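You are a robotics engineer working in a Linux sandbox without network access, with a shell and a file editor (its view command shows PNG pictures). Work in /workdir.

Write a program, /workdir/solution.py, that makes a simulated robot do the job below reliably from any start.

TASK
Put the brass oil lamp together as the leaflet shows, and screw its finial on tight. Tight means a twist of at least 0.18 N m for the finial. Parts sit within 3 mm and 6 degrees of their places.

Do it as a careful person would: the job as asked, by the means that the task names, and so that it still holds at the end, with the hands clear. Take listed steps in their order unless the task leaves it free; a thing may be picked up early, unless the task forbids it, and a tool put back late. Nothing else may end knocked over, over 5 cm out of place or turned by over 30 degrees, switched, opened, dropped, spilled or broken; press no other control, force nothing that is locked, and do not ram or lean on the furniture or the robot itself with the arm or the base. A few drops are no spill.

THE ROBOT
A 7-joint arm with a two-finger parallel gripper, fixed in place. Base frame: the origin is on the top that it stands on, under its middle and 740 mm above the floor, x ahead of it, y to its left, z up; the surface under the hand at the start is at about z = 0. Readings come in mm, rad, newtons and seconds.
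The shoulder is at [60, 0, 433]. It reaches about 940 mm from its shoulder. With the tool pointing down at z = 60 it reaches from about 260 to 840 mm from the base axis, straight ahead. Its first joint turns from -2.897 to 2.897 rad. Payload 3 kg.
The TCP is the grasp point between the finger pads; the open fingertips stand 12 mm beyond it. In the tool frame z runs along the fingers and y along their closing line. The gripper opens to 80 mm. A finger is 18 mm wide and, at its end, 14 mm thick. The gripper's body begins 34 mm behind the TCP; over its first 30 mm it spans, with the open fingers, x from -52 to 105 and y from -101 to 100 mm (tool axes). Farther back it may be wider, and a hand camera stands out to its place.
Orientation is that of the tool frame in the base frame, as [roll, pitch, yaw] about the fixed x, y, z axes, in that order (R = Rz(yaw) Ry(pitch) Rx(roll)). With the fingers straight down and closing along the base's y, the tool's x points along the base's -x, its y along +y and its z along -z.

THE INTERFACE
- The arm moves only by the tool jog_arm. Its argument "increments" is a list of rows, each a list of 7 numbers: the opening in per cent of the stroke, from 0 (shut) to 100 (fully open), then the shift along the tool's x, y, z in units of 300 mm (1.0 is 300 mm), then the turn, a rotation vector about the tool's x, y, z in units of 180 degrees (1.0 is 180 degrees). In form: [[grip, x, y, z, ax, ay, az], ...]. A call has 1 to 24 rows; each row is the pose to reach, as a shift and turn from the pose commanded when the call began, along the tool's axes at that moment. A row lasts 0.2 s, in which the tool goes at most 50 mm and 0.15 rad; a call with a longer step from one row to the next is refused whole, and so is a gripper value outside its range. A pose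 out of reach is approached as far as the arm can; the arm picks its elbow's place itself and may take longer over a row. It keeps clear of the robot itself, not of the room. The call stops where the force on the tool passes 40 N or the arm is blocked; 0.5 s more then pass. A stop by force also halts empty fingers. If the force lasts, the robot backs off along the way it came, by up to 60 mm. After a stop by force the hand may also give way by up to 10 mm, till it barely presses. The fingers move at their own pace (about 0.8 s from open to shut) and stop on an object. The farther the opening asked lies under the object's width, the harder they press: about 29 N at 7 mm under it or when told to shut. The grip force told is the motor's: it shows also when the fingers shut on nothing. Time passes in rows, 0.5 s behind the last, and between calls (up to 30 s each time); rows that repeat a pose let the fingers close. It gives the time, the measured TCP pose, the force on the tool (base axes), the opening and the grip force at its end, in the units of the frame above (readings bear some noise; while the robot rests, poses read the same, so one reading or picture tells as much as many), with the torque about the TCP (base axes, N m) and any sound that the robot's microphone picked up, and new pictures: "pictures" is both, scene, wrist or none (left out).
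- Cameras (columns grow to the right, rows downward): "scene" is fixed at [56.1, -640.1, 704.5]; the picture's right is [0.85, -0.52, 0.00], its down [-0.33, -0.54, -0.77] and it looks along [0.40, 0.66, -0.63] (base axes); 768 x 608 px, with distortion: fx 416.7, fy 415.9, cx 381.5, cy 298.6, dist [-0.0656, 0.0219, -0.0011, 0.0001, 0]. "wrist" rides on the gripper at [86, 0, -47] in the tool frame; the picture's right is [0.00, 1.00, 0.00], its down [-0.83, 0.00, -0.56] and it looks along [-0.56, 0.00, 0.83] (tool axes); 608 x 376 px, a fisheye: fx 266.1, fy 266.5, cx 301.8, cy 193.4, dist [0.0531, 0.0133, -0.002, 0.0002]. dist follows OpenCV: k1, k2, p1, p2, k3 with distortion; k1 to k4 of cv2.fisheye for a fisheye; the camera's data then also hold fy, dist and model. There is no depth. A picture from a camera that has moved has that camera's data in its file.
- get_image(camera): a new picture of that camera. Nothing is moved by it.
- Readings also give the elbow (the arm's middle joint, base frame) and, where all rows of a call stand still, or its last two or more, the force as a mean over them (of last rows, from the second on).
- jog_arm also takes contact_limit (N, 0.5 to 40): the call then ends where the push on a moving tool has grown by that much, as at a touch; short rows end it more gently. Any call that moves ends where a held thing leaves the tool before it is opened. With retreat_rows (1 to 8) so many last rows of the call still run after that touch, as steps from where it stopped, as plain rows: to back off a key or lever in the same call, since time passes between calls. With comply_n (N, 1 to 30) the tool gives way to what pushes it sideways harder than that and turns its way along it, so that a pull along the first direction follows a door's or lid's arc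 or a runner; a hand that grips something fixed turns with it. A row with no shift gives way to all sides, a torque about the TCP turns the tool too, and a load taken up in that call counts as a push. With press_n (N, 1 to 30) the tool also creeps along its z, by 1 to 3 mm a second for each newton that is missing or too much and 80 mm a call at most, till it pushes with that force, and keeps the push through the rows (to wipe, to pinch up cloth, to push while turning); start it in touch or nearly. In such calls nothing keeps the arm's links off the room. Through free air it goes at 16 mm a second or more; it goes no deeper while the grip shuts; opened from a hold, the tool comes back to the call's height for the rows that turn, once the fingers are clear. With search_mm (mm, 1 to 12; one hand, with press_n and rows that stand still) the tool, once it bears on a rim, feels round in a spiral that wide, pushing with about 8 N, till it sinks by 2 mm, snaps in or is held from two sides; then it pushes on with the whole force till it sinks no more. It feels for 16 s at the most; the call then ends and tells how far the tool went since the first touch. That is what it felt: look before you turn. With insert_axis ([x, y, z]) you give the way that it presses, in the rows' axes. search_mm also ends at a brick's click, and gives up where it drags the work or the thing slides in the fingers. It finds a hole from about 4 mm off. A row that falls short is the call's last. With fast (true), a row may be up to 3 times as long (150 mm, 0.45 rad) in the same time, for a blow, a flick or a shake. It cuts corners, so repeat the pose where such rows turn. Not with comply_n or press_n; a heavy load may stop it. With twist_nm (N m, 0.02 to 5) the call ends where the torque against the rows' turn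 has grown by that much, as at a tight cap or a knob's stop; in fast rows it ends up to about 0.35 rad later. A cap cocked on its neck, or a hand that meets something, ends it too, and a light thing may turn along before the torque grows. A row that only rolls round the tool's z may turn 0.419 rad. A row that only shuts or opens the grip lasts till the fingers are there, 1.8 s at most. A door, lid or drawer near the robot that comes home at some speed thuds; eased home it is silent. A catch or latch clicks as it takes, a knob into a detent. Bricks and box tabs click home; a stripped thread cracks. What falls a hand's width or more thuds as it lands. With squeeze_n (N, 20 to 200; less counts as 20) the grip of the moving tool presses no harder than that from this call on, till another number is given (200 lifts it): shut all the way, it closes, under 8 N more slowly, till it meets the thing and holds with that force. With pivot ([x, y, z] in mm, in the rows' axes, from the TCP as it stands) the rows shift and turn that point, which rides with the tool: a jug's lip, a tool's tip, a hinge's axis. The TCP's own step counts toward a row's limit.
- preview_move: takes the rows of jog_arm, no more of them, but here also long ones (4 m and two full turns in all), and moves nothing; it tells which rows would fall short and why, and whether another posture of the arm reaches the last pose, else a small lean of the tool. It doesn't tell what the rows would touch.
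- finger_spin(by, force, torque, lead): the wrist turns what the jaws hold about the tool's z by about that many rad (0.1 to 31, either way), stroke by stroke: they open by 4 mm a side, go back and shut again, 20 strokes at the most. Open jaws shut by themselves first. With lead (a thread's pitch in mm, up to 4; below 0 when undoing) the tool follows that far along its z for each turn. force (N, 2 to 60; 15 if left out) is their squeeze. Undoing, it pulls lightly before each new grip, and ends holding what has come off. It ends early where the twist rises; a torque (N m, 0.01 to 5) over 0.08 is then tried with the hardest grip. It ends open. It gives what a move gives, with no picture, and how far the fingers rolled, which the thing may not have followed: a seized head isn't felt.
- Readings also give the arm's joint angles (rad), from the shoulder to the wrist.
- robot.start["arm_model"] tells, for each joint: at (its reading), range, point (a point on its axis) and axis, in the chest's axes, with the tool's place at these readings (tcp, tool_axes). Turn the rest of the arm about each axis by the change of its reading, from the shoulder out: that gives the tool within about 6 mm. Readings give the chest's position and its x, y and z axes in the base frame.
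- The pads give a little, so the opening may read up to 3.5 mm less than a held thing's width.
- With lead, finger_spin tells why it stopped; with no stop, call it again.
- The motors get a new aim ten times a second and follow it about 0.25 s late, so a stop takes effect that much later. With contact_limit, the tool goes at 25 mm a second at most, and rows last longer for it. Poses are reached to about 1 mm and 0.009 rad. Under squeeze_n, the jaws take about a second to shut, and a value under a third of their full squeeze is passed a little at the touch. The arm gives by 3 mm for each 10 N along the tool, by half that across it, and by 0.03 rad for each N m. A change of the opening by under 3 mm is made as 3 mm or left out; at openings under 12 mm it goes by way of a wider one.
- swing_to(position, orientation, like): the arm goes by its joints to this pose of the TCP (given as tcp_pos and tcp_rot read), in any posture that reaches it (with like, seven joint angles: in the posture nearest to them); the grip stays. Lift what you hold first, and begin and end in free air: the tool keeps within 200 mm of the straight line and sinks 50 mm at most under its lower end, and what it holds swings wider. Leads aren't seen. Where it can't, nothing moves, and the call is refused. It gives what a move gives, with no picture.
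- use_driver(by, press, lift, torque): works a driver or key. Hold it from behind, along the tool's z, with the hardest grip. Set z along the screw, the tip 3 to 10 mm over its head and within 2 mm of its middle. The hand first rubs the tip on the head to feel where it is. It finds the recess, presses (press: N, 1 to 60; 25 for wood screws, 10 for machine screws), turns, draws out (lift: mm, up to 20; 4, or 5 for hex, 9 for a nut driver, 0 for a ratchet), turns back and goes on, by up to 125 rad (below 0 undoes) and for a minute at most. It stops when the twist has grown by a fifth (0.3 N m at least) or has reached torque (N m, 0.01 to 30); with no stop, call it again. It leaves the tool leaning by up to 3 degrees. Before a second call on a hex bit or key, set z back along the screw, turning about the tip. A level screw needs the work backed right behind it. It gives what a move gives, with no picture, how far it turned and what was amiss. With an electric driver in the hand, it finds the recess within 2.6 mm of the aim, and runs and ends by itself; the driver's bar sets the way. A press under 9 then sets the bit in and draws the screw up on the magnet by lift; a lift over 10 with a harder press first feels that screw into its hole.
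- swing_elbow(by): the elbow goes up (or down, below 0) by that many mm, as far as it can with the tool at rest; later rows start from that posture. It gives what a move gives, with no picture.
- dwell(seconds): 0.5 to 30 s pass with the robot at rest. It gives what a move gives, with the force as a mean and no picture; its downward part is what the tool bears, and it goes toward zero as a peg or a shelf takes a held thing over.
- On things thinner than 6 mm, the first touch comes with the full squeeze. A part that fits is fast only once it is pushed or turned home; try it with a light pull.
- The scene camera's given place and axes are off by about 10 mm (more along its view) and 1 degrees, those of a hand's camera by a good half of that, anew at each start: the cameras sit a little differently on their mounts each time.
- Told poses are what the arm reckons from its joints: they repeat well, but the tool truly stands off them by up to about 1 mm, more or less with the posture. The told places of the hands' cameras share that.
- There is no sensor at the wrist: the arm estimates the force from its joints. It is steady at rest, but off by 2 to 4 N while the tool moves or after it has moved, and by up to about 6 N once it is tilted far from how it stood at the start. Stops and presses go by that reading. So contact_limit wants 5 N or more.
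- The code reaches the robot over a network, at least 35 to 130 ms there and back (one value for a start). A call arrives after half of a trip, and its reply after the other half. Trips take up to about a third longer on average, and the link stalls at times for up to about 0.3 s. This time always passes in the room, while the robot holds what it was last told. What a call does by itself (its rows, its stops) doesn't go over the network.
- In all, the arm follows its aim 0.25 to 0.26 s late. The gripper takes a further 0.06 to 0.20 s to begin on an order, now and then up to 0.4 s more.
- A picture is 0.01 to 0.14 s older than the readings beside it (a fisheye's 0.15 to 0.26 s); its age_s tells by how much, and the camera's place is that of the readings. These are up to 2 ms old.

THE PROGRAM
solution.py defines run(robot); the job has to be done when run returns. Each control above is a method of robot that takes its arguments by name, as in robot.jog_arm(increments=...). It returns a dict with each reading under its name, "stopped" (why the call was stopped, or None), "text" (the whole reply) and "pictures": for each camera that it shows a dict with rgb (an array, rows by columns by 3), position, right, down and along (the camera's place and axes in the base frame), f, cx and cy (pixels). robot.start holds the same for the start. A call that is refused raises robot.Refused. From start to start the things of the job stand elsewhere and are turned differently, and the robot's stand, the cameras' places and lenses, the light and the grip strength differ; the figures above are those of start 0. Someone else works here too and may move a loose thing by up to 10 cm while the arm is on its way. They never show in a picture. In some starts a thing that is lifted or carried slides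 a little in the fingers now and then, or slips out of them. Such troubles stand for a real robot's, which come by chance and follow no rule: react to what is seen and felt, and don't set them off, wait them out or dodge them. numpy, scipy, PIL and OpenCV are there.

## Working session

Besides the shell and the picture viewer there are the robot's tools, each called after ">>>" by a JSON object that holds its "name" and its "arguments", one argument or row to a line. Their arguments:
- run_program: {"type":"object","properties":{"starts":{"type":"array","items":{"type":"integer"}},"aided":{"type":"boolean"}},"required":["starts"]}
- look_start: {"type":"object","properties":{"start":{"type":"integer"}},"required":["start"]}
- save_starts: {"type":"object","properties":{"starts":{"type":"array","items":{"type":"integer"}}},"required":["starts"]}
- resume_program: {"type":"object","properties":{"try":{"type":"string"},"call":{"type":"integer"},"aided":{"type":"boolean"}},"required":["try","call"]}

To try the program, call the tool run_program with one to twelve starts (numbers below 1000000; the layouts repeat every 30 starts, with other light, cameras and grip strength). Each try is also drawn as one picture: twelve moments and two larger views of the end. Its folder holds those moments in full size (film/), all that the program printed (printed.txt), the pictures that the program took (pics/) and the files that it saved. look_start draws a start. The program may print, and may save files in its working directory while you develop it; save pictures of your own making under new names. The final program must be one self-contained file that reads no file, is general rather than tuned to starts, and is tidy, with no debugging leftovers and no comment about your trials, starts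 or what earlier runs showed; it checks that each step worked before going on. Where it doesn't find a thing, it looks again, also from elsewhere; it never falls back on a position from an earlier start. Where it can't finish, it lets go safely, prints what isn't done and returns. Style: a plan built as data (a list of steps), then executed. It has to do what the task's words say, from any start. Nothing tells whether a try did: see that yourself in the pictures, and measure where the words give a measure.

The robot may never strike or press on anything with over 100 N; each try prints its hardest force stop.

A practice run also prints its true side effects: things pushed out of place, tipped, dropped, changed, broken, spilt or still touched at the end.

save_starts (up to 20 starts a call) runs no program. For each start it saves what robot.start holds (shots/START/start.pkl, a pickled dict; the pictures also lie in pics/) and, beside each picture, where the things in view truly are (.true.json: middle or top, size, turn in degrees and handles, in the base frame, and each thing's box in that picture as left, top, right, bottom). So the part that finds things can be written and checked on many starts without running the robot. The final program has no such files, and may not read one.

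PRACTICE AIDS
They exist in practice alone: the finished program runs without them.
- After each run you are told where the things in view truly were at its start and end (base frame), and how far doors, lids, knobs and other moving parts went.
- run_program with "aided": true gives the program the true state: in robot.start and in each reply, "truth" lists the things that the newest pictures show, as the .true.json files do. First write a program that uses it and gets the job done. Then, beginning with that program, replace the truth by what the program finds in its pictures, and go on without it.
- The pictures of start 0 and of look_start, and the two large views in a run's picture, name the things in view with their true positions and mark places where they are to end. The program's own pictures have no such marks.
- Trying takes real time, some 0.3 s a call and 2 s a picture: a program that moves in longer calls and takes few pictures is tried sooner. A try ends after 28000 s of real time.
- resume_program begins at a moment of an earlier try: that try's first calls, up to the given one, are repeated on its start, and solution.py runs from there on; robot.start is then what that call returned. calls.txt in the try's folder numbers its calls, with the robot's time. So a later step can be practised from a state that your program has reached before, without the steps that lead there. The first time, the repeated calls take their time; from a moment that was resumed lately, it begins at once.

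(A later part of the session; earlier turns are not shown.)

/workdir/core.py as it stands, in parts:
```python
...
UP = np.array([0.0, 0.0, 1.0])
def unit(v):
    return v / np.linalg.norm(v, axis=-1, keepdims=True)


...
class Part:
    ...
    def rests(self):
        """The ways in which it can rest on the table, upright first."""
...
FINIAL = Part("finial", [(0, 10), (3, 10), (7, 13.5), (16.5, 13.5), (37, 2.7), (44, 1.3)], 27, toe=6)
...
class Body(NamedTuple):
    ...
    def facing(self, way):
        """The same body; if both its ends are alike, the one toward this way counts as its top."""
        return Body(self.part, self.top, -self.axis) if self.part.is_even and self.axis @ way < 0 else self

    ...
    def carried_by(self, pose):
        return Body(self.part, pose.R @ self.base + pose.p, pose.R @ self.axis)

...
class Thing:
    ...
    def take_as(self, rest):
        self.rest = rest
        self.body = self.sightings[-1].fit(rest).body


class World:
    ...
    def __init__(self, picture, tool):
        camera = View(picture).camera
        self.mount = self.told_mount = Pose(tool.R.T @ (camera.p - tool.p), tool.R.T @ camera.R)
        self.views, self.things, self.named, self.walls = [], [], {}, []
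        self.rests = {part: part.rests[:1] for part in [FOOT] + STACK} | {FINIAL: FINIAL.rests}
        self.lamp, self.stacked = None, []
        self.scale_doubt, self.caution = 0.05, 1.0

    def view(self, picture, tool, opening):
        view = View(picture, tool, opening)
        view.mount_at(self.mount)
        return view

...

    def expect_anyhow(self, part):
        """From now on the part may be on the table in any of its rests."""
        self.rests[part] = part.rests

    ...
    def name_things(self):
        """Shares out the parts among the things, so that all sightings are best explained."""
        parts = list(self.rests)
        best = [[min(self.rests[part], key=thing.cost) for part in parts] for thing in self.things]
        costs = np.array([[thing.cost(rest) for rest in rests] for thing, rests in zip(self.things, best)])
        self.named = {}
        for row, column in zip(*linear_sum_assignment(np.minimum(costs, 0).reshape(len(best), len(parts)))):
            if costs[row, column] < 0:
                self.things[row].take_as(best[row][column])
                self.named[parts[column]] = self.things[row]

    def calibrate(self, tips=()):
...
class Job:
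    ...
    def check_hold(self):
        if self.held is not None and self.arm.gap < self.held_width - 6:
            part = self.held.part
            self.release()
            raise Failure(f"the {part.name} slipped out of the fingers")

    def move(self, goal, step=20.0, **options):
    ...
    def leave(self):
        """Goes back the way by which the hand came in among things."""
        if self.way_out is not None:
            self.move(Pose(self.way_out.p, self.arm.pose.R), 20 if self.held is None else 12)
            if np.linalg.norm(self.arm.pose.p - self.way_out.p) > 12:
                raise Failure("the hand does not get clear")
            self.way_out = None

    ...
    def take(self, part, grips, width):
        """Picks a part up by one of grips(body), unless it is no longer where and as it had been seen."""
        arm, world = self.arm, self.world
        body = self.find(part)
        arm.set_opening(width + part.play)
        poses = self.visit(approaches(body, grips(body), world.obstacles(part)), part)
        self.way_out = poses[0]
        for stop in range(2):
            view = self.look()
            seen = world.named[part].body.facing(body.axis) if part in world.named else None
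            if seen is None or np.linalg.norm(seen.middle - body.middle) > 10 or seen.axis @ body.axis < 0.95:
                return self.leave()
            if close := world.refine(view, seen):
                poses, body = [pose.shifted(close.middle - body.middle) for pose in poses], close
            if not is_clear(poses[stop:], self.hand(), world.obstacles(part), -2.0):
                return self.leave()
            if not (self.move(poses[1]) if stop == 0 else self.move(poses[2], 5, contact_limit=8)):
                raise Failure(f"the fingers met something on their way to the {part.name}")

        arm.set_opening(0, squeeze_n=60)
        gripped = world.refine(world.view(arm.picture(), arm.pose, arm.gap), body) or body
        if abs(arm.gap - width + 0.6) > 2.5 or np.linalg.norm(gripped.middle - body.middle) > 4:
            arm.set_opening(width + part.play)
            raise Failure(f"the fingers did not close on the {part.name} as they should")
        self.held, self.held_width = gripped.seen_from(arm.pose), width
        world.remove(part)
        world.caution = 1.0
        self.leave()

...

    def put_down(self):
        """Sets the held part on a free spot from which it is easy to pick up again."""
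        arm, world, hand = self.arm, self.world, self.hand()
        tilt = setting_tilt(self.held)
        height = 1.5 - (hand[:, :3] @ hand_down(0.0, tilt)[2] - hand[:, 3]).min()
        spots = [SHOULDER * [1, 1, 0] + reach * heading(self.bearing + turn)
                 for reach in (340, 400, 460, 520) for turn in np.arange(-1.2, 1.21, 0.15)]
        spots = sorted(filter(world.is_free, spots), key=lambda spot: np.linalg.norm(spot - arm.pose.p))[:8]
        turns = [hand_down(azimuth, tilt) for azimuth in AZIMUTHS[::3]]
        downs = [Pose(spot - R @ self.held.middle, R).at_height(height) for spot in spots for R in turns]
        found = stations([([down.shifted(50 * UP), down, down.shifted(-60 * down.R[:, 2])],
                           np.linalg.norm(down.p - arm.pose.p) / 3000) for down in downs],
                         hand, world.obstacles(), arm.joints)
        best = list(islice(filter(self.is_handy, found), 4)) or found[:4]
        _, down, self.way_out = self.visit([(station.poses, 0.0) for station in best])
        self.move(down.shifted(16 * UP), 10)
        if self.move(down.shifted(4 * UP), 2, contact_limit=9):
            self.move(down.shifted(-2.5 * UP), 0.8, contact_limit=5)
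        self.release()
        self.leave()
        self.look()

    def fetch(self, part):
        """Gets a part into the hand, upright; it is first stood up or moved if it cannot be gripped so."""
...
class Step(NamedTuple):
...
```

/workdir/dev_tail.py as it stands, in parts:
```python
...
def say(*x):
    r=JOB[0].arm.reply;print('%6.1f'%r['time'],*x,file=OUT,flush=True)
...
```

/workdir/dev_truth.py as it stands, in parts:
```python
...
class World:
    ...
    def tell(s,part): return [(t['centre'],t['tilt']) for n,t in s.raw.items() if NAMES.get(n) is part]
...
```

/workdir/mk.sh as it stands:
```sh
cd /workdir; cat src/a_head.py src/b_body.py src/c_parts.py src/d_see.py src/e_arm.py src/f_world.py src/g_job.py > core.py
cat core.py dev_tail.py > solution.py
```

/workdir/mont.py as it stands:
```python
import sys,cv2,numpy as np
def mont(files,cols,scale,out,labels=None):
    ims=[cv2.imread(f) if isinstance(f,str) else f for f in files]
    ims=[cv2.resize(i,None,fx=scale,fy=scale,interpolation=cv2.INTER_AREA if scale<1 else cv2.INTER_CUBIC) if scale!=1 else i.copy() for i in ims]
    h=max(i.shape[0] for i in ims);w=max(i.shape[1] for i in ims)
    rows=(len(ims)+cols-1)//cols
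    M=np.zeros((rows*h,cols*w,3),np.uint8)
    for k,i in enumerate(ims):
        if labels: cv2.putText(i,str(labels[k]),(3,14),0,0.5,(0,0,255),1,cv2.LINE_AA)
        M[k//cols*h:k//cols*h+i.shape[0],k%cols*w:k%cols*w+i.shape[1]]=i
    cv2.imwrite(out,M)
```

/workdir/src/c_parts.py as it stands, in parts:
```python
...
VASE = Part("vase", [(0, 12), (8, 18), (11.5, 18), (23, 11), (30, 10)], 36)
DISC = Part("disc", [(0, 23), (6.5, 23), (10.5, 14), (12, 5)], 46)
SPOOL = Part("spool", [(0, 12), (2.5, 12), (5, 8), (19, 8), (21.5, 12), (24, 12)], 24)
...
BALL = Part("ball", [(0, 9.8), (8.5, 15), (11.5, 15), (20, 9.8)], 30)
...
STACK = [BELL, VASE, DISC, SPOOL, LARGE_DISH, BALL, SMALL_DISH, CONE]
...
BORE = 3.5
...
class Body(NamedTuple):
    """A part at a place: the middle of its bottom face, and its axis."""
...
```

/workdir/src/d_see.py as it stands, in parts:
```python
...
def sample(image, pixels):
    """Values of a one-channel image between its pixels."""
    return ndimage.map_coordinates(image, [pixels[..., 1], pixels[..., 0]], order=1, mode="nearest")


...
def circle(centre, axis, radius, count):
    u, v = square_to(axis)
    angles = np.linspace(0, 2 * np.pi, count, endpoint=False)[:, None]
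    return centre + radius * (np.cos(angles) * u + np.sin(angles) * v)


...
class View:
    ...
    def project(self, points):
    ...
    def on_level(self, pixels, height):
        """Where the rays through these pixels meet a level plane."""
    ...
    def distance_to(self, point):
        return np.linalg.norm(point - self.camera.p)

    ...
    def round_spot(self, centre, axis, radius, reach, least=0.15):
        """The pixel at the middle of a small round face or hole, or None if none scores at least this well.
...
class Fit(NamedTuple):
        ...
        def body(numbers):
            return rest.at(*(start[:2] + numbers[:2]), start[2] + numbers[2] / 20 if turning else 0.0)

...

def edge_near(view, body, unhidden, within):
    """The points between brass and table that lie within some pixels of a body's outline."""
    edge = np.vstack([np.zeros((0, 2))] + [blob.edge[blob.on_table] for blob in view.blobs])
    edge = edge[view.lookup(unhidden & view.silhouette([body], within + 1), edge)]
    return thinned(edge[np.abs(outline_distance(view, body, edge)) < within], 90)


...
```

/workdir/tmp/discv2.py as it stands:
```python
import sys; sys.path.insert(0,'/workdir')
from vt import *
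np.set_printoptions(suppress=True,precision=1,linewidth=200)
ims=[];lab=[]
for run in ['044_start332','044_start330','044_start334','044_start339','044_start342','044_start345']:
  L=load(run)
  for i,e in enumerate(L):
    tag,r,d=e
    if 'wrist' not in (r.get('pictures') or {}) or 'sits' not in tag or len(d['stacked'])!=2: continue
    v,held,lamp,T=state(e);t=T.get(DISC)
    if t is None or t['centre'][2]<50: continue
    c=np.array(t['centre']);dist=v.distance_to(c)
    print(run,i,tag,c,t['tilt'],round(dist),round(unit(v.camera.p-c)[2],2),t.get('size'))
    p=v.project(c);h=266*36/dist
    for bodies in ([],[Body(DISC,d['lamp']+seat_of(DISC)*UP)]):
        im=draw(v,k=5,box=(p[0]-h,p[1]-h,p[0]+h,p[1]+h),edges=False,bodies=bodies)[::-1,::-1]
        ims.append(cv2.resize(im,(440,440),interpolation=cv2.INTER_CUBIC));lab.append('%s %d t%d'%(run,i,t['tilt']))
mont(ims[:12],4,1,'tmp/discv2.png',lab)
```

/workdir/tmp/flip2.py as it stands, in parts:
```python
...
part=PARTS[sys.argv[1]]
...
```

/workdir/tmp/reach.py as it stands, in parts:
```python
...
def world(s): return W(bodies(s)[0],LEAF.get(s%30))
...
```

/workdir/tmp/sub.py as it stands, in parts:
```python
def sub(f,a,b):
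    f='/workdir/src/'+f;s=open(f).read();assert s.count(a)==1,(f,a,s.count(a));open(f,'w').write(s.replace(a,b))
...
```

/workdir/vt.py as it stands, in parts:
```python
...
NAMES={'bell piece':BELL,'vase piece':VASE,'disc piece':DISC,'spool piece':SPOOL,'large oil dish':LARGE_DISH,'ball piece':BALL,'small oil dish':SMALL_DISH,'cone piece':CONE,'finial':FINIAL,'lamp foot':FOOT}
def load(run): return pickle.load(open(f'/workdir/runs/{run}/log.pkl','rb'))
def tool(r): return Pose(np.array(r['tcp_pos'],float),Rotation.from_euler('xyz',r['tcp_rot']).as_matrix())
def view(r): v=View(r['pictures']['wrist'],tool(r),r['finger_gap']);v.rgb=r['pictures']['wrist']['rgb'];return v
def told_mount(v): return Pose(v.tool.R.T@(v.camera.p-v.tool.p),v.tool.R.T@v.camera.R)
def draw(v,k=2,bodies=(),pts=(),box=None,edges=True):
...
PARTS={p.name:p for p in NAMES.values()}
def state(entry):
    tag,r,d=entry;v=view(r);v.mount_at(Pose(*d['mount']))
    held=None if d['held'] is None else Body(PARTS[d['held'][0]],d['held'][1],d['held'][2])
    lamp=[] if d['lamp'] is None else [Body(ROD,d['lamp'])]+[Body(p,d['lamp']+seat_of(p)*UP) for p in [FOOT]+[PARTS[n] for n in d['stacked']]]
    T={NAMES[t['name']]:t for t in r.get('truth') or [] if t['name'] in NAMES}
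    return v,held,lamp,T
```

View /workdir/tmp/discv2.png

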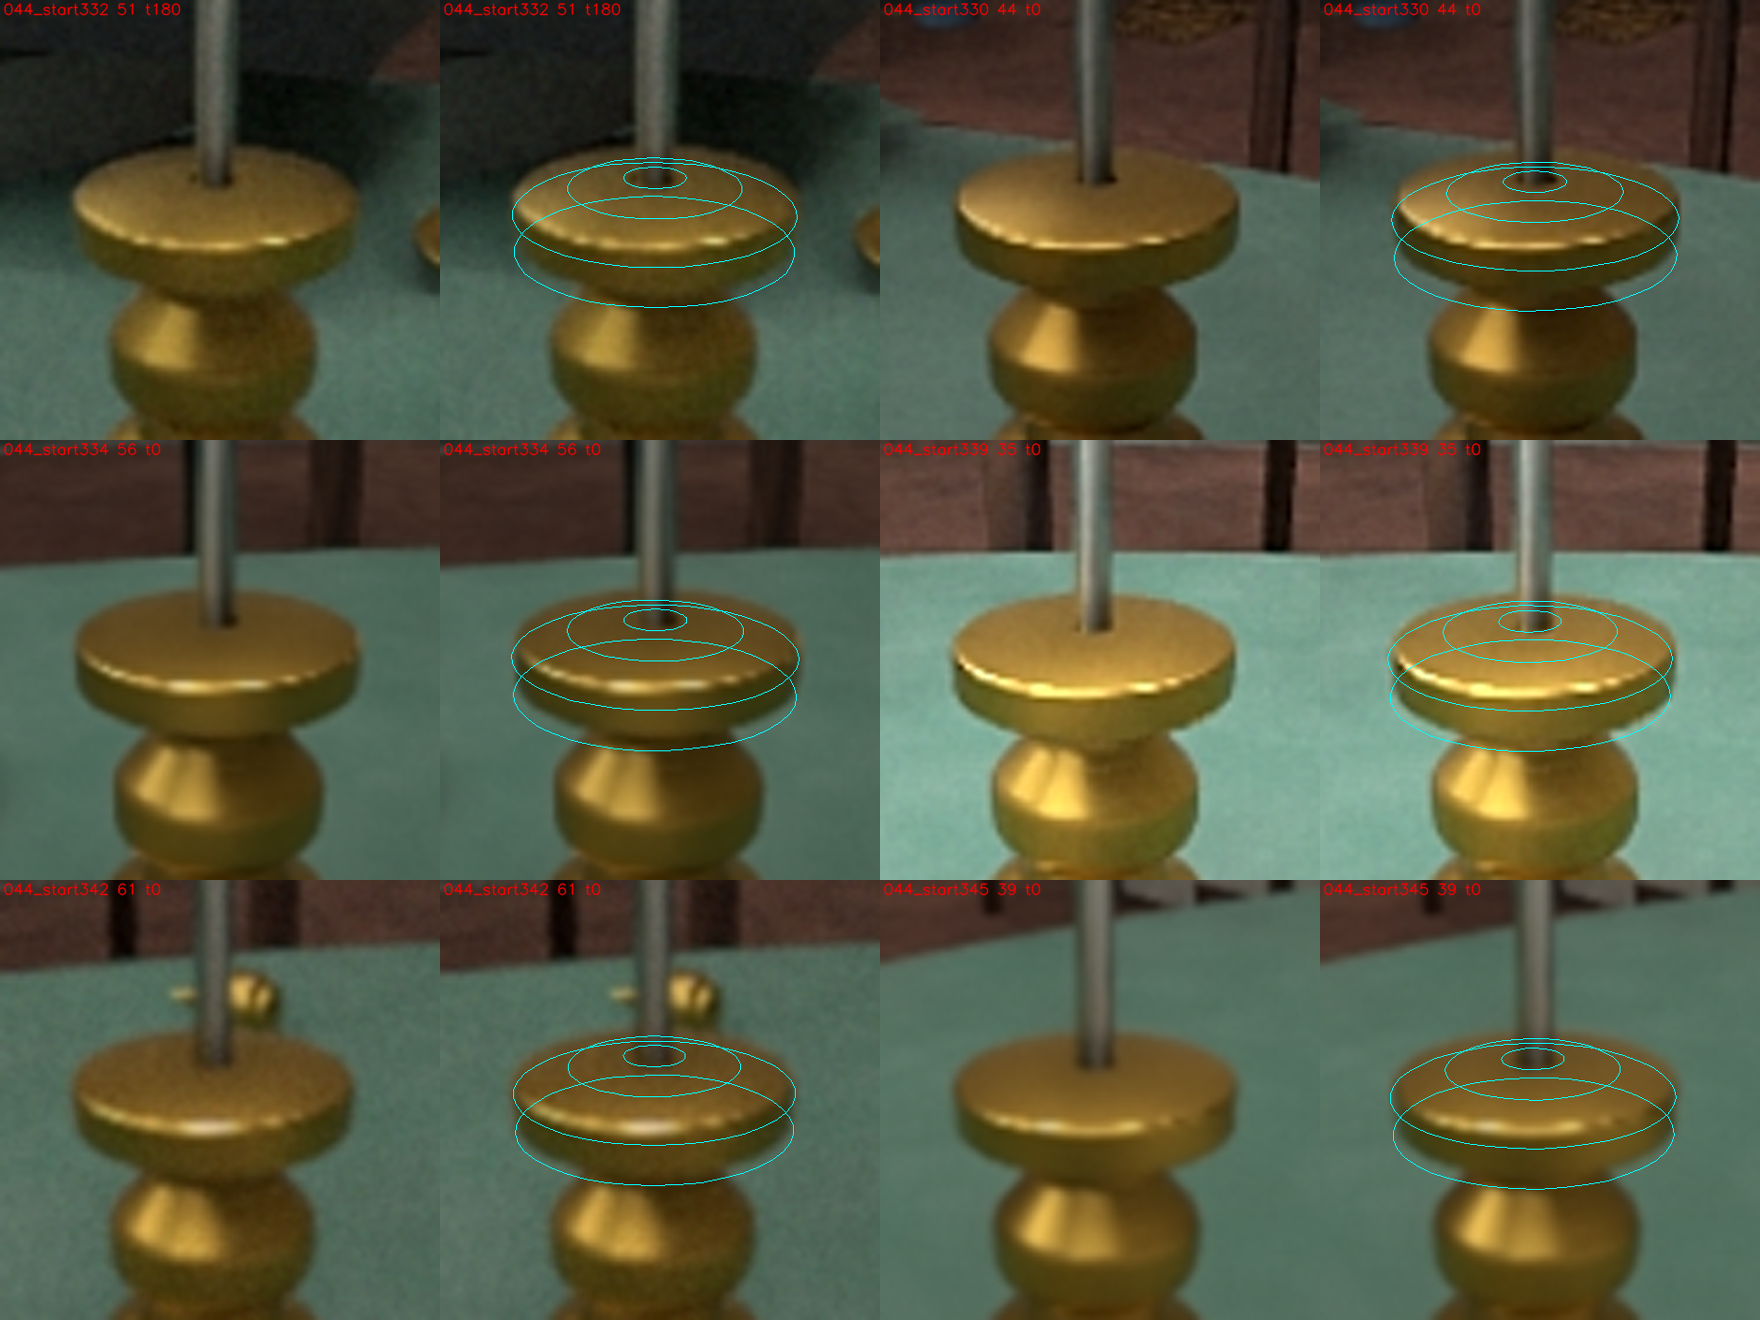

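```bash
cd /workdir && cat > tmp/even1.py <<'EOF'
import sys; sys.path.insert(0,'/workdir')
from vt import *
import glob,os
np.set_printoptions(suppress=True,precision=1,linewidth=200)
D=[]
for run in sorted(glob.glob('runs/04[0-4]*')+glob.glob('runs/03[6-9]*')):
  if not os.path.exists(run+'/log.pkl'): continue
  L=load(os.path.basename(run));last={}
  for i,e in enumerate(L):
    tag,r,d=e
    if not r.get('truth') or d['lamp'] is None: continue
    T={NAMES[t['name']]:t for t in r['truth'] if t['name'] in NAMES}
    for p in (DISC,SPOOL,BALL):
        t=T.get(p)
        if t is None: continue
        last[p.name]=(t['tilt'],t['centre'][2])
        if 'wrist' in (r.get('pictures') or {}) and d['held'] is None and len(d['stacked'])==STACK.index(p) and t['centre'][2]<20 and tag.endswith(('take','put_down')):
            D.append((os.path.basename(run),i,p.name,t,e))
  print(run,last)
pickle.dump(D,open('tmp/even.pkl','wb'))
from collections import Counter
print(Counter((x[2],int(round(x[3]['tilt']/30)*30)) for x in D))
EOF
OMP_NUM_THREADS=1 python3 tmp/even1.py
```

```text
runs/041_start122 {'disc': (0, 86.0), 'spool': (0, 104.0), 'ball': (0, 152.0)}
runs/041_start227 {'disc': (0, 86.0), 'spool': (0, 104.0), 'ball': (0, 152.0)}
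runs/041_start229 {'disc': (0, 86.0), 'spool': (0, 104.0), 'ball': (0, 152.0)}
runs/041_start234 {'disc': (0, 86.0), 'spool': (0, 104.0), 'ball': (0, 152.0)}
runs/041_start235 {'disc': (0, 86.0), 'spool': (0, 104.0), 'ball': (0, 152.0)}
runs/041_start236 {'disc': (0, 86.0), 'spool': (0, 104.0), 'ball': (0, 152.0)}
runs/041_start237 {'disc': (0, 86.0), 'spool': (0, 104.0), 'ball': (0, 152.0)}
runs/041_start238 {'disc': (0, 86.0), 'spool': (0, 104.0), 'ball': (0, 152.0)}
runs/041_start239 {'disc': (0, 86.0), 'spool': (0, 104.0), 'ball': (0, 152.0)}
runs/041_start242 {'disc': (0, 86.0), 'spool': (0, 104.0), 'ball': (0, 152.0)}
runs/041_start257 {'disc': (0, 86.0), 'spool': (0, 104.0), 'ball': (0, 152.0)}
runs/041_start259 {'disc': (0, 86.0), 'spool': (0, 104.0), 'ball': (0, 152.0)}
runs/044_start330 {'disc': (0, 86.0), 'spool': (0, 104.0), 'ball': (0, 152.0)}
runs/044_start332 {'disc': (180, 86.0), 'spool': (0, 104.0), 'ball': (0, 152.0)}
runs/044_start334 {'disc': (0, 86.0), 'spool': (0, 104.0), 'ball': (0, 152.0)}
runs/044_start336 {'disc': (0, 86.0), 'spool': (180, 104.0), 'ball': (0, 10.0)}
runs/044_start339 {'disc': (0, 86.0), 'spool': (0, 104.0), 'ball': (0, 152.0)}
runs/044_start342 {'disc': (0, 86.0), 'spool': (0, 104.0), 'ball': (180, 152.0)}
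runs/044_start345 {'disc': (0, 86.0), 'spool': (180, 104.0), 'ball': (0, 152.0)}
runs/044_start348 {'disc': (0, 86.0), 'spool': (180, 104.0), 'ball': (0, 152.0)}
runs/044_start353 {'disc': (0, 86.0), 'spool': (0, 104.0), 'ball': (0, 152.0)}
runs/044_start357 {'disc': (0, 86.0), 'spool': (0, 104.0), 'ball': (180, 152.0)}
Counter({('disc', 0): 114, ('ball', 0): 100, ('spool', 0): 97, ('spool', 90): 68, ('spool', 180): 11, ('disc', 180): 7, ('ball', 180): 7})
```

```bash
cd /workdir && cat > tmp/even2.py <<'EOF'
import sys; sys.path.insert(0,'/workdir')
from vt import *
D=pickle.load(open('tmp/even.pkl','rb'))
ims=[];lab=[]
for name in ('spool','ball'):
  for tilt in (180,0):
    sel=[x for x in D if x[2]==name and abs(x[3]['tilt']-tilt)<10 and x[0].startswith('044')]
    if tilt==0: sel=sel[::5]
    sel=(sel+sel)[:11]
    for run,i,n,t,e in sel:
        v,held,lamp,T=state(e);c=np.array(t['centre']);dist=v.distance_to(c);p=v.project(c+[0,0,PARTS[name].height/2]);h=266*18/(dist-10)
        im=draw(v,k=1,box=(p[0]-h,p[1]-h,p[0]+h,p[1]+h),edges=False)
        ims.append(cv2.resize(im,(170,170),interpolation=cv2.INTER_CUBIC));lab.append('%s t%d d%d'%(run[-3:],t['tilt'],dist))
mont(ims,11,1,'tmp/even2.png',lab)
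EOF
OMP_NUM_THREADS=1 python3 tmp/even2.py
```

```text
(no output)
```

View /workdir/tmp/even2.png

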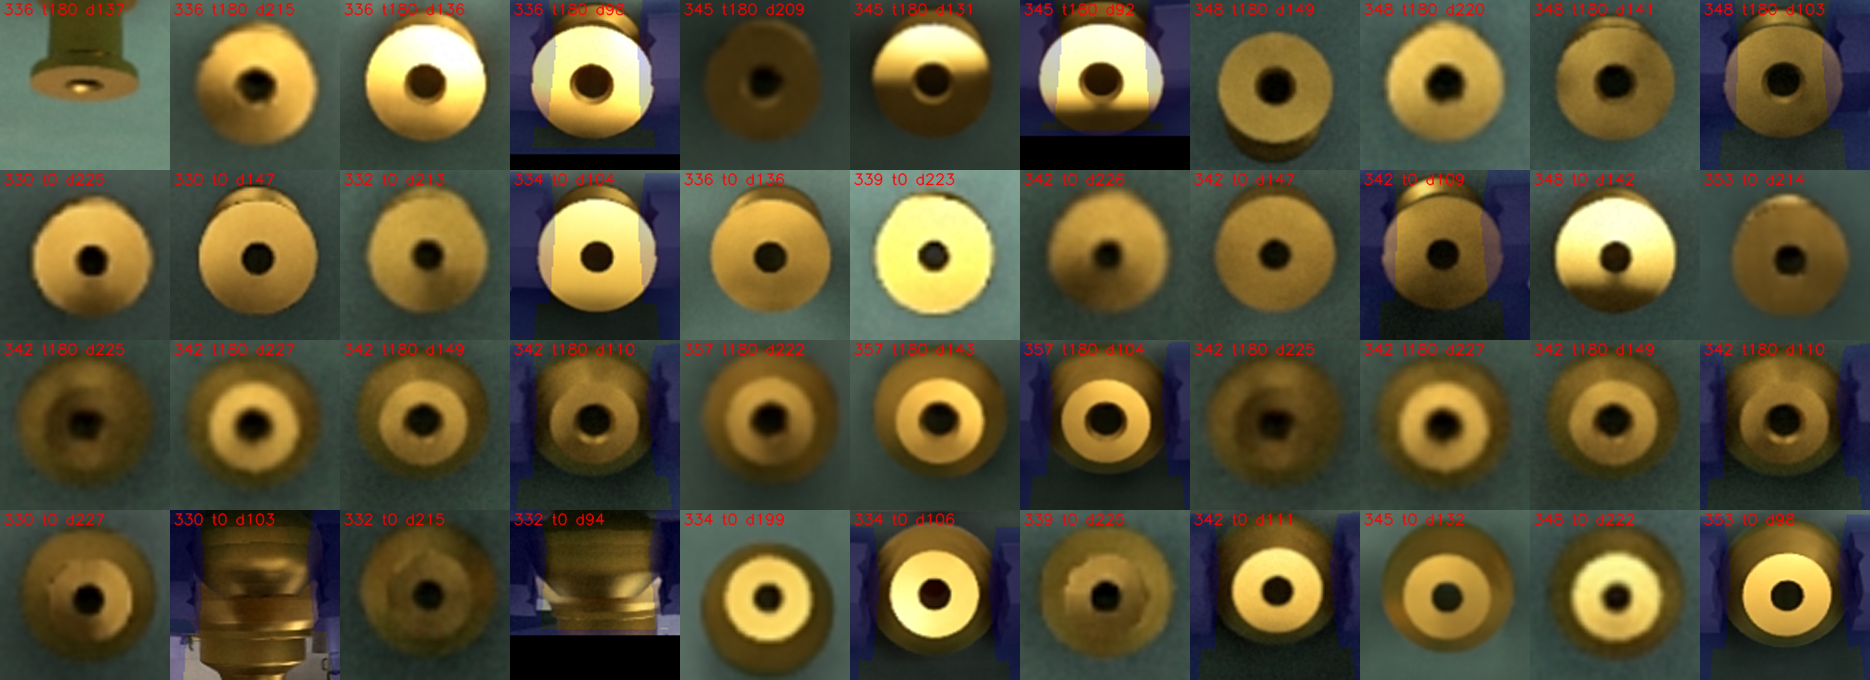

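```bash
cd /workdir && cat > tmp/e2.py <<'EOF'
import sys; sys.path.insert(0,'/workdir/tmp')
from sub import *
sub('c_parts.py','[(0, 23), (6.5, 23), (10.5, 14), (12, 5)], 46)','[(0, 10), (3, 23), (9, 23), (12, 10)], 46)')
EOF
python3 tmp/e2.py; sh mk.sh; cat > tmp/even3.py <<'EOF'
import sys; sys.path.insert(0,'/workdir')
from vt import *
np.set_printoptions(suppress=True,precision=2,linewidth=200)
D=pickle.load(open('tmp/even.pkl','rb'))
rs=np.arange(2.5,6.6,0.25)
out=[]
for run,i,n,t,e in D:
    if 10<t['tilt']<170: continue
    v,held,lamp,T=state(e);c=np.array(t['centre'],float);dist=v.distance_to(c);part=PARTS[n]
    b=Body(part,c*[1,1,0]);steep=unit(v.camera.p-b.top)[2]
    if steep<0.6 or dist>240: continue
    px=v.round_spot(b.top,UP,BORE-0.1,8,0.22)
    if px is None: print('none',run,i,n,t['tilt'],dist);continue
    top=v.on_level(px,part.height)
    prof=np.array([sample(v.light,v.project(circle(top,UP,r,36))) for r in rs])
    rel=prof/prof[-3:].mean(0)
    lo=rel[0].mean();m=np.median(rel,1)
    half=np.interp((lo+1)/2,np.maximum.accumulate(m),rs)
    dev=np.abs(rel[6:8].mean(0)-1).mean()
    out.append((n,t['tilt']>90,dist,half,dev,np.minimum(rel[6:8].mean(0),1).mean(),steep,run,i))
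for n in ('disc','spool','ball'):
  for lo,hi in ((0,118),(118,165),(165,240)):
    for inv in (False,True):
        a=np.array([o[3:6] for o in out if o[0]==n and o[1]==inv and lo<o[2]<=hi])
        if len(a): print(n,(lo,hi),inv,len(a),'half',np.percentile(a[:,0],[0,50,100]),'dev',np.percentile(a[:,1],[0,50,100]),'dark',np.percentile(a[:,2],[0,50,100]))
EOF
OMP_NUM_THREADS=1 python3 tmp/even3.py
```

```text
disc (0, 118) False 33 half [3.24 3.33 3.5 ] dev [0.02 0.09 0.13] dark [0.88 0.95 1.  ]
disc (0, 118) True 2 half [3.72 3.78 3.83] dev [0.23 0.24 0.24] dark [0.78 0.79 0.81]
disc (118, 165) False 39 half [3.2  3.3  3.42] dev [0.02 0.07 0.12] dark [0.88 0.95 0.99]
disc (118, 165) True 3 half [3.9  4.   4.14] dev [0.32 0.32 0.42] dark [0.58 0.68 0.68]
disc (165, 240) False 39 half [3.22 3.36 3.5 ] dev [0.05 0.1  0.15] dark [0.85 0.9  0.95]
disc (165, 240) True 2 half [4.02 4.07 4.11] dev [0.34 0.34 0.35] dark [0.65 0.66 0.66]
spool (0, 118) False 31 half [3.21 3.31 3.53] dev [0.02 0.06 0.17] dark [0.89 0.98 1.  ]
spool (0, 118) True 3 half [3.69 3.78 3.88] dev [0.23 0.28 0.28] dark [0.72 0.75 0.81]
spool (118, 165) False 33 half [3.19 3.29 3.44] dev [0.01 0.04 0.1 ] dark [0.9  0.97 0.99]
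spool (118, 165) True 4 half [3.61 3.84 3.99] dev [0.28 0.35 0.41] dark [0.59 0.71 0.86]
spool (165, 240) False 32 half [3.24 3.34 3.51] dev [0.05 0.09 0.14] dark [0.86 0.91 0.95]
spool (165, 240) True 3 half [3.43 3.73 3.99] dev [0.12 0.22 0.38] dark [0.62 0.78 0.9 ]
ball (0, 118) False 30 half [3.21 3.3  3.35] dev [0.01 0.04 0.1 ] dark [0.97 0.99 1.  ]
ball (0, 118) True 2 half [3.61 3.7  3.79] dev [0.28 0.29 0.3 ] dark [0.7  0.77 0.84]
ball (118, 165) False 28 half [3.19 3.28 3.35] dev [0.02 0.04 0.09] dark [0.91 0.97 0.99]
ball (118, 165) True 2 half [3.64 3.69 3.74] dev [0.23 0.26 0.29] dark [0.71 0.74 0.78]
ball (165, 240) False 31 half [3.23 3.34 3.43] dev [0.06 0.09 0.13] dark [0.87 0.91 0.94]
ball (165, 240) True 3 half [3.51 3.83 3.83] dev [0.16 0.28 0.31] dark [0.69 0.72 0.84]
```

```bash
cd /workdir && cat > tmp/e3.py <<'EOF'
import sys; sys.path.insert(0,'/workdir/tmp')
from sub import *
sub('g_job.py','''            seen = world.named[part].body.facing(body.axis) if part in world.named else None
''','''            world.tell_ends(view, part)
            seen = world.named[part].body if part in world.named else None
''')
sub('g_job.py','''        part = self.held.part
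        self.last_seen[part] = self.held.carried_by(self.arm.pose).base
        self.held = None
''','''        part, base, axis = self.held.carried_by(self.arm.pose)
        self.held, self.last_seen[part], self.world.tops[part] = None, base, axis + UP / 2
''')
sub('f_world.py','''        self.lamp, self.stacked = None, []
''','''        self.tops = dict.fromkeys(self.rests, UP)
        self.lamp, self.stacked = None, []
''')
sub('f_world.py','''                self.things[row].take_as(best[row][column])
                self.named[parts[column]] = self.things[row]
''','''                thing, part = self.things[row], parts[column]
                thing.take_as(best[row][column])
                thing.body = thing.body.facing(self.tops[part])
                self.named[part], self.tops[part] = thing, thing.body.axis
''')
sub('f_world.py','''    def expect_anyhow(self, part):
''','''    def tell_ends(self, view, part):
        """Learns from a close view which way up a part stands that may have turned over, if its ends are alike."""
        if part.is_even and part in self.named and len(self.rests[part]) > 1:
            chamfered = shows_chamfer(view, self.named[part].body)
            if chamfered is not None:
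                self.tops[part] = -UP if chamfered else UP
                self.name_things()

    def expect_anyhow(self, part):
''')
sub('d_see.py','''def edge_near(view''','''def shows_chamfer(view, body):
    """Whether a standing body has its bore's chamfered end, its underside, on top; None if the view cannot tell."""
    face = body.middle + body.part.height / 2 * UP
    if abs(body.axis[2]) < 0.99 or view.distance_to(face) > 155 or unit(view.camera.p - face)[2] < 0.8:
        return None
    pixel = view.round_spot(face, UP, BORE - 0.1, 8, 0.22)
    if pixel is None:
        return None
    mouth = view.on_level(pixel, face[2])
    lip, flat = (sample(view.light, view.project(circle(mouth, UP, r, 36))) for r in (4.1, 6.2))
    return np.abs(lip / flat - 1).mean() > 0.175


def edge_near(view''')
EOF
python3 tmp/e3.py; sh mk.sh; cat dev_tail.py; cat dev_stage.py; cat tr.sh; python3 -c "
from core import *
for p in STACK+[FINIAL]: print(p.name,p.is_even,[(round(np.degrees(r.lean)),round(r.height,1)) for r in p.rests],np.degrees(p.tipping))"
```

```text
# ================= dev
import pickle, time, sys, traceback
np.set_printoptions(suppress=True, linewidth=200, precision=1)
LOG=[];M=[];T0=time.time();JOB=[None];TR={}
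TN={'bell piece':BELL,'vase piece':VASE,'disc piece':DISC,'spool piece':SPOOL,'large oil dish':LARGE_DISH,'ball piece':BALL,'small oil dish':SMALL_DISH,'cone piece':CONE,'finial':FINIAL,'lamp foot':FOOT}
OUT=open('trace.txt','w')
def say(*x):
    r=JOB[0].arm.reply;print('%6.1f'%r['time'],*x,file=OUT,flush=True)
def _stack(): return '>'.join(f.name for f in traceback.extract_stack()[:-2] if hasattr(Job,f.name) and f.name not in('look',))
_call=Arm.call
def call(s,control,**k):
    if time.time()-T0>2400: raise SystemExit('wall time')
    try: r=_call(s,control,**k)
    except Failure as e: say('  ! refused',e);raise
    if 'moment' in r: M.append((r['moment'][2],round(r['finger_force'])))
    for t in r.get('truth') or []:
        if t['name'] in TN: TR[TN[t['name']]]=t
    if r.get('pictures'):
        j=JOB[0];tag=_stack();LOG.append((tag,r,dict(held=None if j.held is None else (j.held.part.name,j.held.base,j.held.axis),lamp=j.world.lamp,mount=tuple(j.world.mount),stacked=[p.name for p in j.world.stacked])));say('  pic',len(LOG)-1,tag,'tcp',np.array(r['tcp_pos']),'gap',r['finger_gap'])
    if r['stopped'] or r.get('heard') or control=='finger_spin': say('  !',control,_stack(),'tcp',np.array(r['tcp_pos']),'gap',r['finger_gap'],'F',r['contact_force'],(r['stopped'] or '')[:110],r.get('heard') or '',r.get('fingers rolled',''))
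    if control in('jog_arm','swing_to','finger_spin') and JOB[0] and JOB[0].world.walls:
        c=room_left(arm_spheres(s.joints),JOB[0].world.obstacles())
        if c<-3: say('  ! arm room %.0f'%c,_stack(),s.joints)
    return r
Arm.call=call
def err(b):
    t=TR.get(b.part);return '' if t is None else 'err %s tilt %s'%(b.middle-t['centre'],t['tilt'])
_fc=fit_close
def fit_close(view,unhidden,body,slack):
    c=_fc(view,unhidden,body,slack)
    if c is None: say('    close',body.part.name,False)
    else: say('    close',body.part.name,'moved',c.middle-body.middle,'lean %.0f'%np.degrees(np.arccos(min(1,c.axis@body.axis))),err(c))
    return c
_he=World.height_error
def he(s,view,part):
    e=_he(s,view,part);say('    height',part.name,e,TR.get(part,{}).get('centre'));return e
World.height_error=he
def wrapm(name,after=None):
    f=getattr(Job,name)
    def g(s,*a,**k):
        try: r=f(s,*a,**k)
        except (Failure,GiveUp) as e: say('  X',name,type(e).__name__,e);raise
        if after: say(name,*after(s,r,*a))
        return r
    setattr(Job,name,g)
wrapm('take',lambda s,r,p,g,w:(p.name,g.__name__,s.held is not None,'q',s.arm.joints,'tilt %.2f'%np.arcsin(s.arm.pose.R[2,0]),'gap',s.arm.gap,'N',s.arm.reply['finger_force']))
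wrapm('sight',lambda s,r:('lamp',s.world.lamp,(s.world.lamp-TR[FOOT]['centre'])[:2] if TR else '','q',s.arm.joints))
wrapm('enter',lambda s,r:(s.held.carried_by(s.arm.pose).base-s.world.lamp,))
wrapm('sits_at',lambda s,r,p,*a:(p.name,r,'real %.0f'%(time.time()-T0),'q',s.arm.joints))
wrapm('put_down',lambda s,r:([(p.name,t.body.middle,t.body.axis) for p,t in s.world.named.items() if len(s.world.rests[p])>1],))
wrapm('search',lambda s,r,*a:([p.name for p in s.world.named],));wrapm('visit');wrapm('check_hold');wrapm('travel')
_wc=World.calibrate
def wc(s,tips=()):
    r=_wc(s,tips);say('calibrate',s.mount.p-s.told_mount.p,'spread %.2f'%r,'tips',len(tips),'things',len(s.things),'named',len(s.named));return r
World.calibrate=wc
_wr=Arm.wrench
def wr(s,*a,**k):
    def yaw():
        if TR: s.picture()
        return (TR[FINIAL]['yaw'],TR[FOOT]['yaw']) if FINIAL in TR else ''
    y=yaw();M.clear();r=_wr(s,*a,**k);m=list(M);say('  wrench %s'%r,y,yaw(),m,'q7 %.1f'%s.joints[6]);return r
Arm.wrench=wr
_sw=Arm.swing
def sw(s,q,*a):
    r=_sw(s,q,*a)
    if not r or np.abs(s.joints-q).max()>0.15: say('  ! swing off',r,q,s.joints)
    return r
Arm.swing=sw
_det=detour
def detour(*a):
    r=_det(*a);say('  ! detour',len(r));return r
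_re=Arm.reaches
def rea(s,p):
    r=_re(s,p)
    if not r:
        try: t=s.robot.preview_move(increments=s.rows(p))['text']
        except Exception as e: t=str(e)
        say('  ! preview',_stack(),s.joints,t[:300].replace(chr(10),' '))
    return r
Arm.reaches=rea
_init=Job.__init__
def init(s,robot): _init(s,robot);JOB[0]=s
Job.__init__=init
_run=run
def run(robot):
    try: _run(robot)
    finally: pickle.dump(LOG,open('log.pkl','wb'))


# ================= staged drops (practice only)
_carry=carry_out
def stage(job,part,rng):
    w=job.world
    job.visited.clear();job.fetch(part);job.look()
    kinds=KINDS(part,rng)
    for kind in kinds:
        opts=[]
        for _ in range(6):
            a=rng.uniform(0,6.3)
            if kind=='neighbour':
                others=[t.body for t in w.named.values()]
                if not others: break
                o=others[rng.integers(len(others))]
                top=o.points()[:,2].max()
                tg=o.middle*[1,1,0]+(o.part.radius+part.radius-rng.uniform(0,5))*heading(a)+(top+6)*UP
            elif kind=='foot': tg=w.lamp+(60+part.radius-rng.uniform(2,14))*heading(a)+32*UP
            elif kind=='high': tg=w.lamp+rng.uniform(110,170)*heading(a)+rng.uniform(120,200)*UP
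            elif kind=='leaflet':
                b=w.walls[0];back=b.normals[4];side=b.normals[1]
                e=np.linalg.solve(b.normals[[0,1,3]],b.offsets[[0,1,3]]-[0,210,265])
                tg=e-(part.radius-rng.uniform(0,6))*back+rng.uniform(-170,170)*side+36*UP
            if not 260<np.linalg.norm((tg-SHOULDER)[:2])<720: continue
            t=upright_tilt(job.held)
            for az in AZIMUTHS[::2]:
                d=upright_at(job.held,hand_down(az,t),tg);opts.append(([d.shifted(70*UP),d],0.0))
        w.caution=0.7
        try: poses=job.visit(opts)
        except OutOfReach: continue
        finally: w.caution=1.0
        job.way_out=poses[0];job.move(poses[1],10)
        at=job.held.carried_by(job.arm.pose).base
        job.release();job.leave()
        say('STAGED',part.name,kind,at);print('staged',part.name,kind,at.round())
        return
def KINDS(part,rng): return list(rng.permutation(['neighbour','foot','leaflet','high'],))
def carry_out(job,step):
    if step.action in (Job.thread,Job.start_thread):
        rng=np.random.default_rng(int(abs(job.world.lamp[0])*7+step.arguments[0].height))
        try: stage(job,step.arguments[0],rng)
        except Failure as f: print('staging failed',f)
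        t0=job.arm.reply['time']
        _carry(job,step);print('   recovered in %.0f s'%(job.arm.reply['time']-t0))
    elif step.action is not Job.screw_tight: _carry(job,step)
# usage: tr.sh run  -> compact trace
grep -v "  pic " /workdir/runs/$1/trace.txt | awk '!/    close/ || /False/ || /lean [1-9]/' | cut -c1-${2:-190}
bell False [(0, np.float64(9.0)), (128, np.float64(13.8)), (180, np.float64(9.0))] 71.05076887956085
vase False [(0, np.float64(15.0)), (53, np.float64(18.6)), (113, np.float64(15.1)), (180, np.float64(15.0))] 42.91728670525266
disc True [(0, np.float64(6.0)), (90, np.float64(23.0))] 59.03624346792647
spool True [(0, np.float64(12.0)), (90, np.float64(12.0))] 45.00000000000001
large dish False [(0, np.float64(13.0)), (180, np.float64(13.0))] 66.72774298624014
ball True [(0, np.float64(10.0)), (59, np.float64(13.6)), (90, np.float64(15.0))] 44.421274434392245
small dish False [(0, np.float64(11.0)), (90, np.float64(36.0)), (180, np.float64(11.0))] 62.35668524625486
cone False [(0, np.float64(6.0)), (90, np.float64(15.0)), (180, np.float64(6.0))] 59.199309929808315
finial False [(0, np.float64(22.0)), (90, np.float64(13.5)), (114, np.float64(10.1)), (180, np.float64(22.0))] 34.86999543646435
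```

```bash
cd /workdir && cat > dev_flip.py <<'EOF'


# ================= turn-over practice
_sc=shows_chamfer;BLIND=[False]
def shows_chamfer(view,body):
    r=_sc(view,body);t=TR.get(body.part,{})
    say('    chamfer',body.part.name,r,'true tilt',t.get('tilt'),'believed %.0f'%np.degrees(np.arccos(np.clip(body.axis[2],-1,1))),'blind' if BLIND[0] else '')
    return None if BLIND[0] or r is None else r!=WANT[0]
WANT=[False]
def flip(job,part):
    w=job.world
    for want in (True,False):
        WANT[0]=want;w.expect_anyhow(part);job.visited.clear();t0=job.arm.reply['time']
        try:
            job.fetch(part);tilt=TR[part]['tilt'];job.put_down()
            print(part.name,'wanted',180*want,'got',tilt,'in %.0f s'%(job.arm.reply['time']-t0))
        except Failure as f:
            print(part.name,'wanted',180*want,'failed',f,TR[part]['tilt']);job.leave()
            if job.held is not None: job.put_down()
PLAN=PLAN[:2]+[Step('flip '+p.name,flip,lambda j,p:True,(p,)) for p in (BALL,DISC,SPOOL)]
EOF
cat core.py dev_tail.py dev_flip.py > solution.py; OMP_NUM_THREADS=1 timeout 250 python3 tmp/flip2.py disc | awk '{print $(NF-7),$(NF-6),$(NF-1),$3,$7}' | sort -k5n | awk 'NR%8==0' | head -20; OMP_NUM_THREADS=1 python3 tmp/discv2.py >/dev/null
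```

```text
42 take steep take 103
32 take steep take 108
18 take steep take 111
42 take steep take 114
cost -1.18 -0.04 take 129
cost -1.29 -0.04 take 137
cost -1.28 -0.12 take 142
cost -1.27 -0.24 take 148
cost -1.22 -0.04 take 153
cost -1.10 -0.35 take 196
cost -1.22 0.30 take 203
cost -1.22 0.18 take 217
cost -1.19 0.21 take 226
cost -1.21 0.20 take 232
51 look_down_on steep look_down_on 341
```

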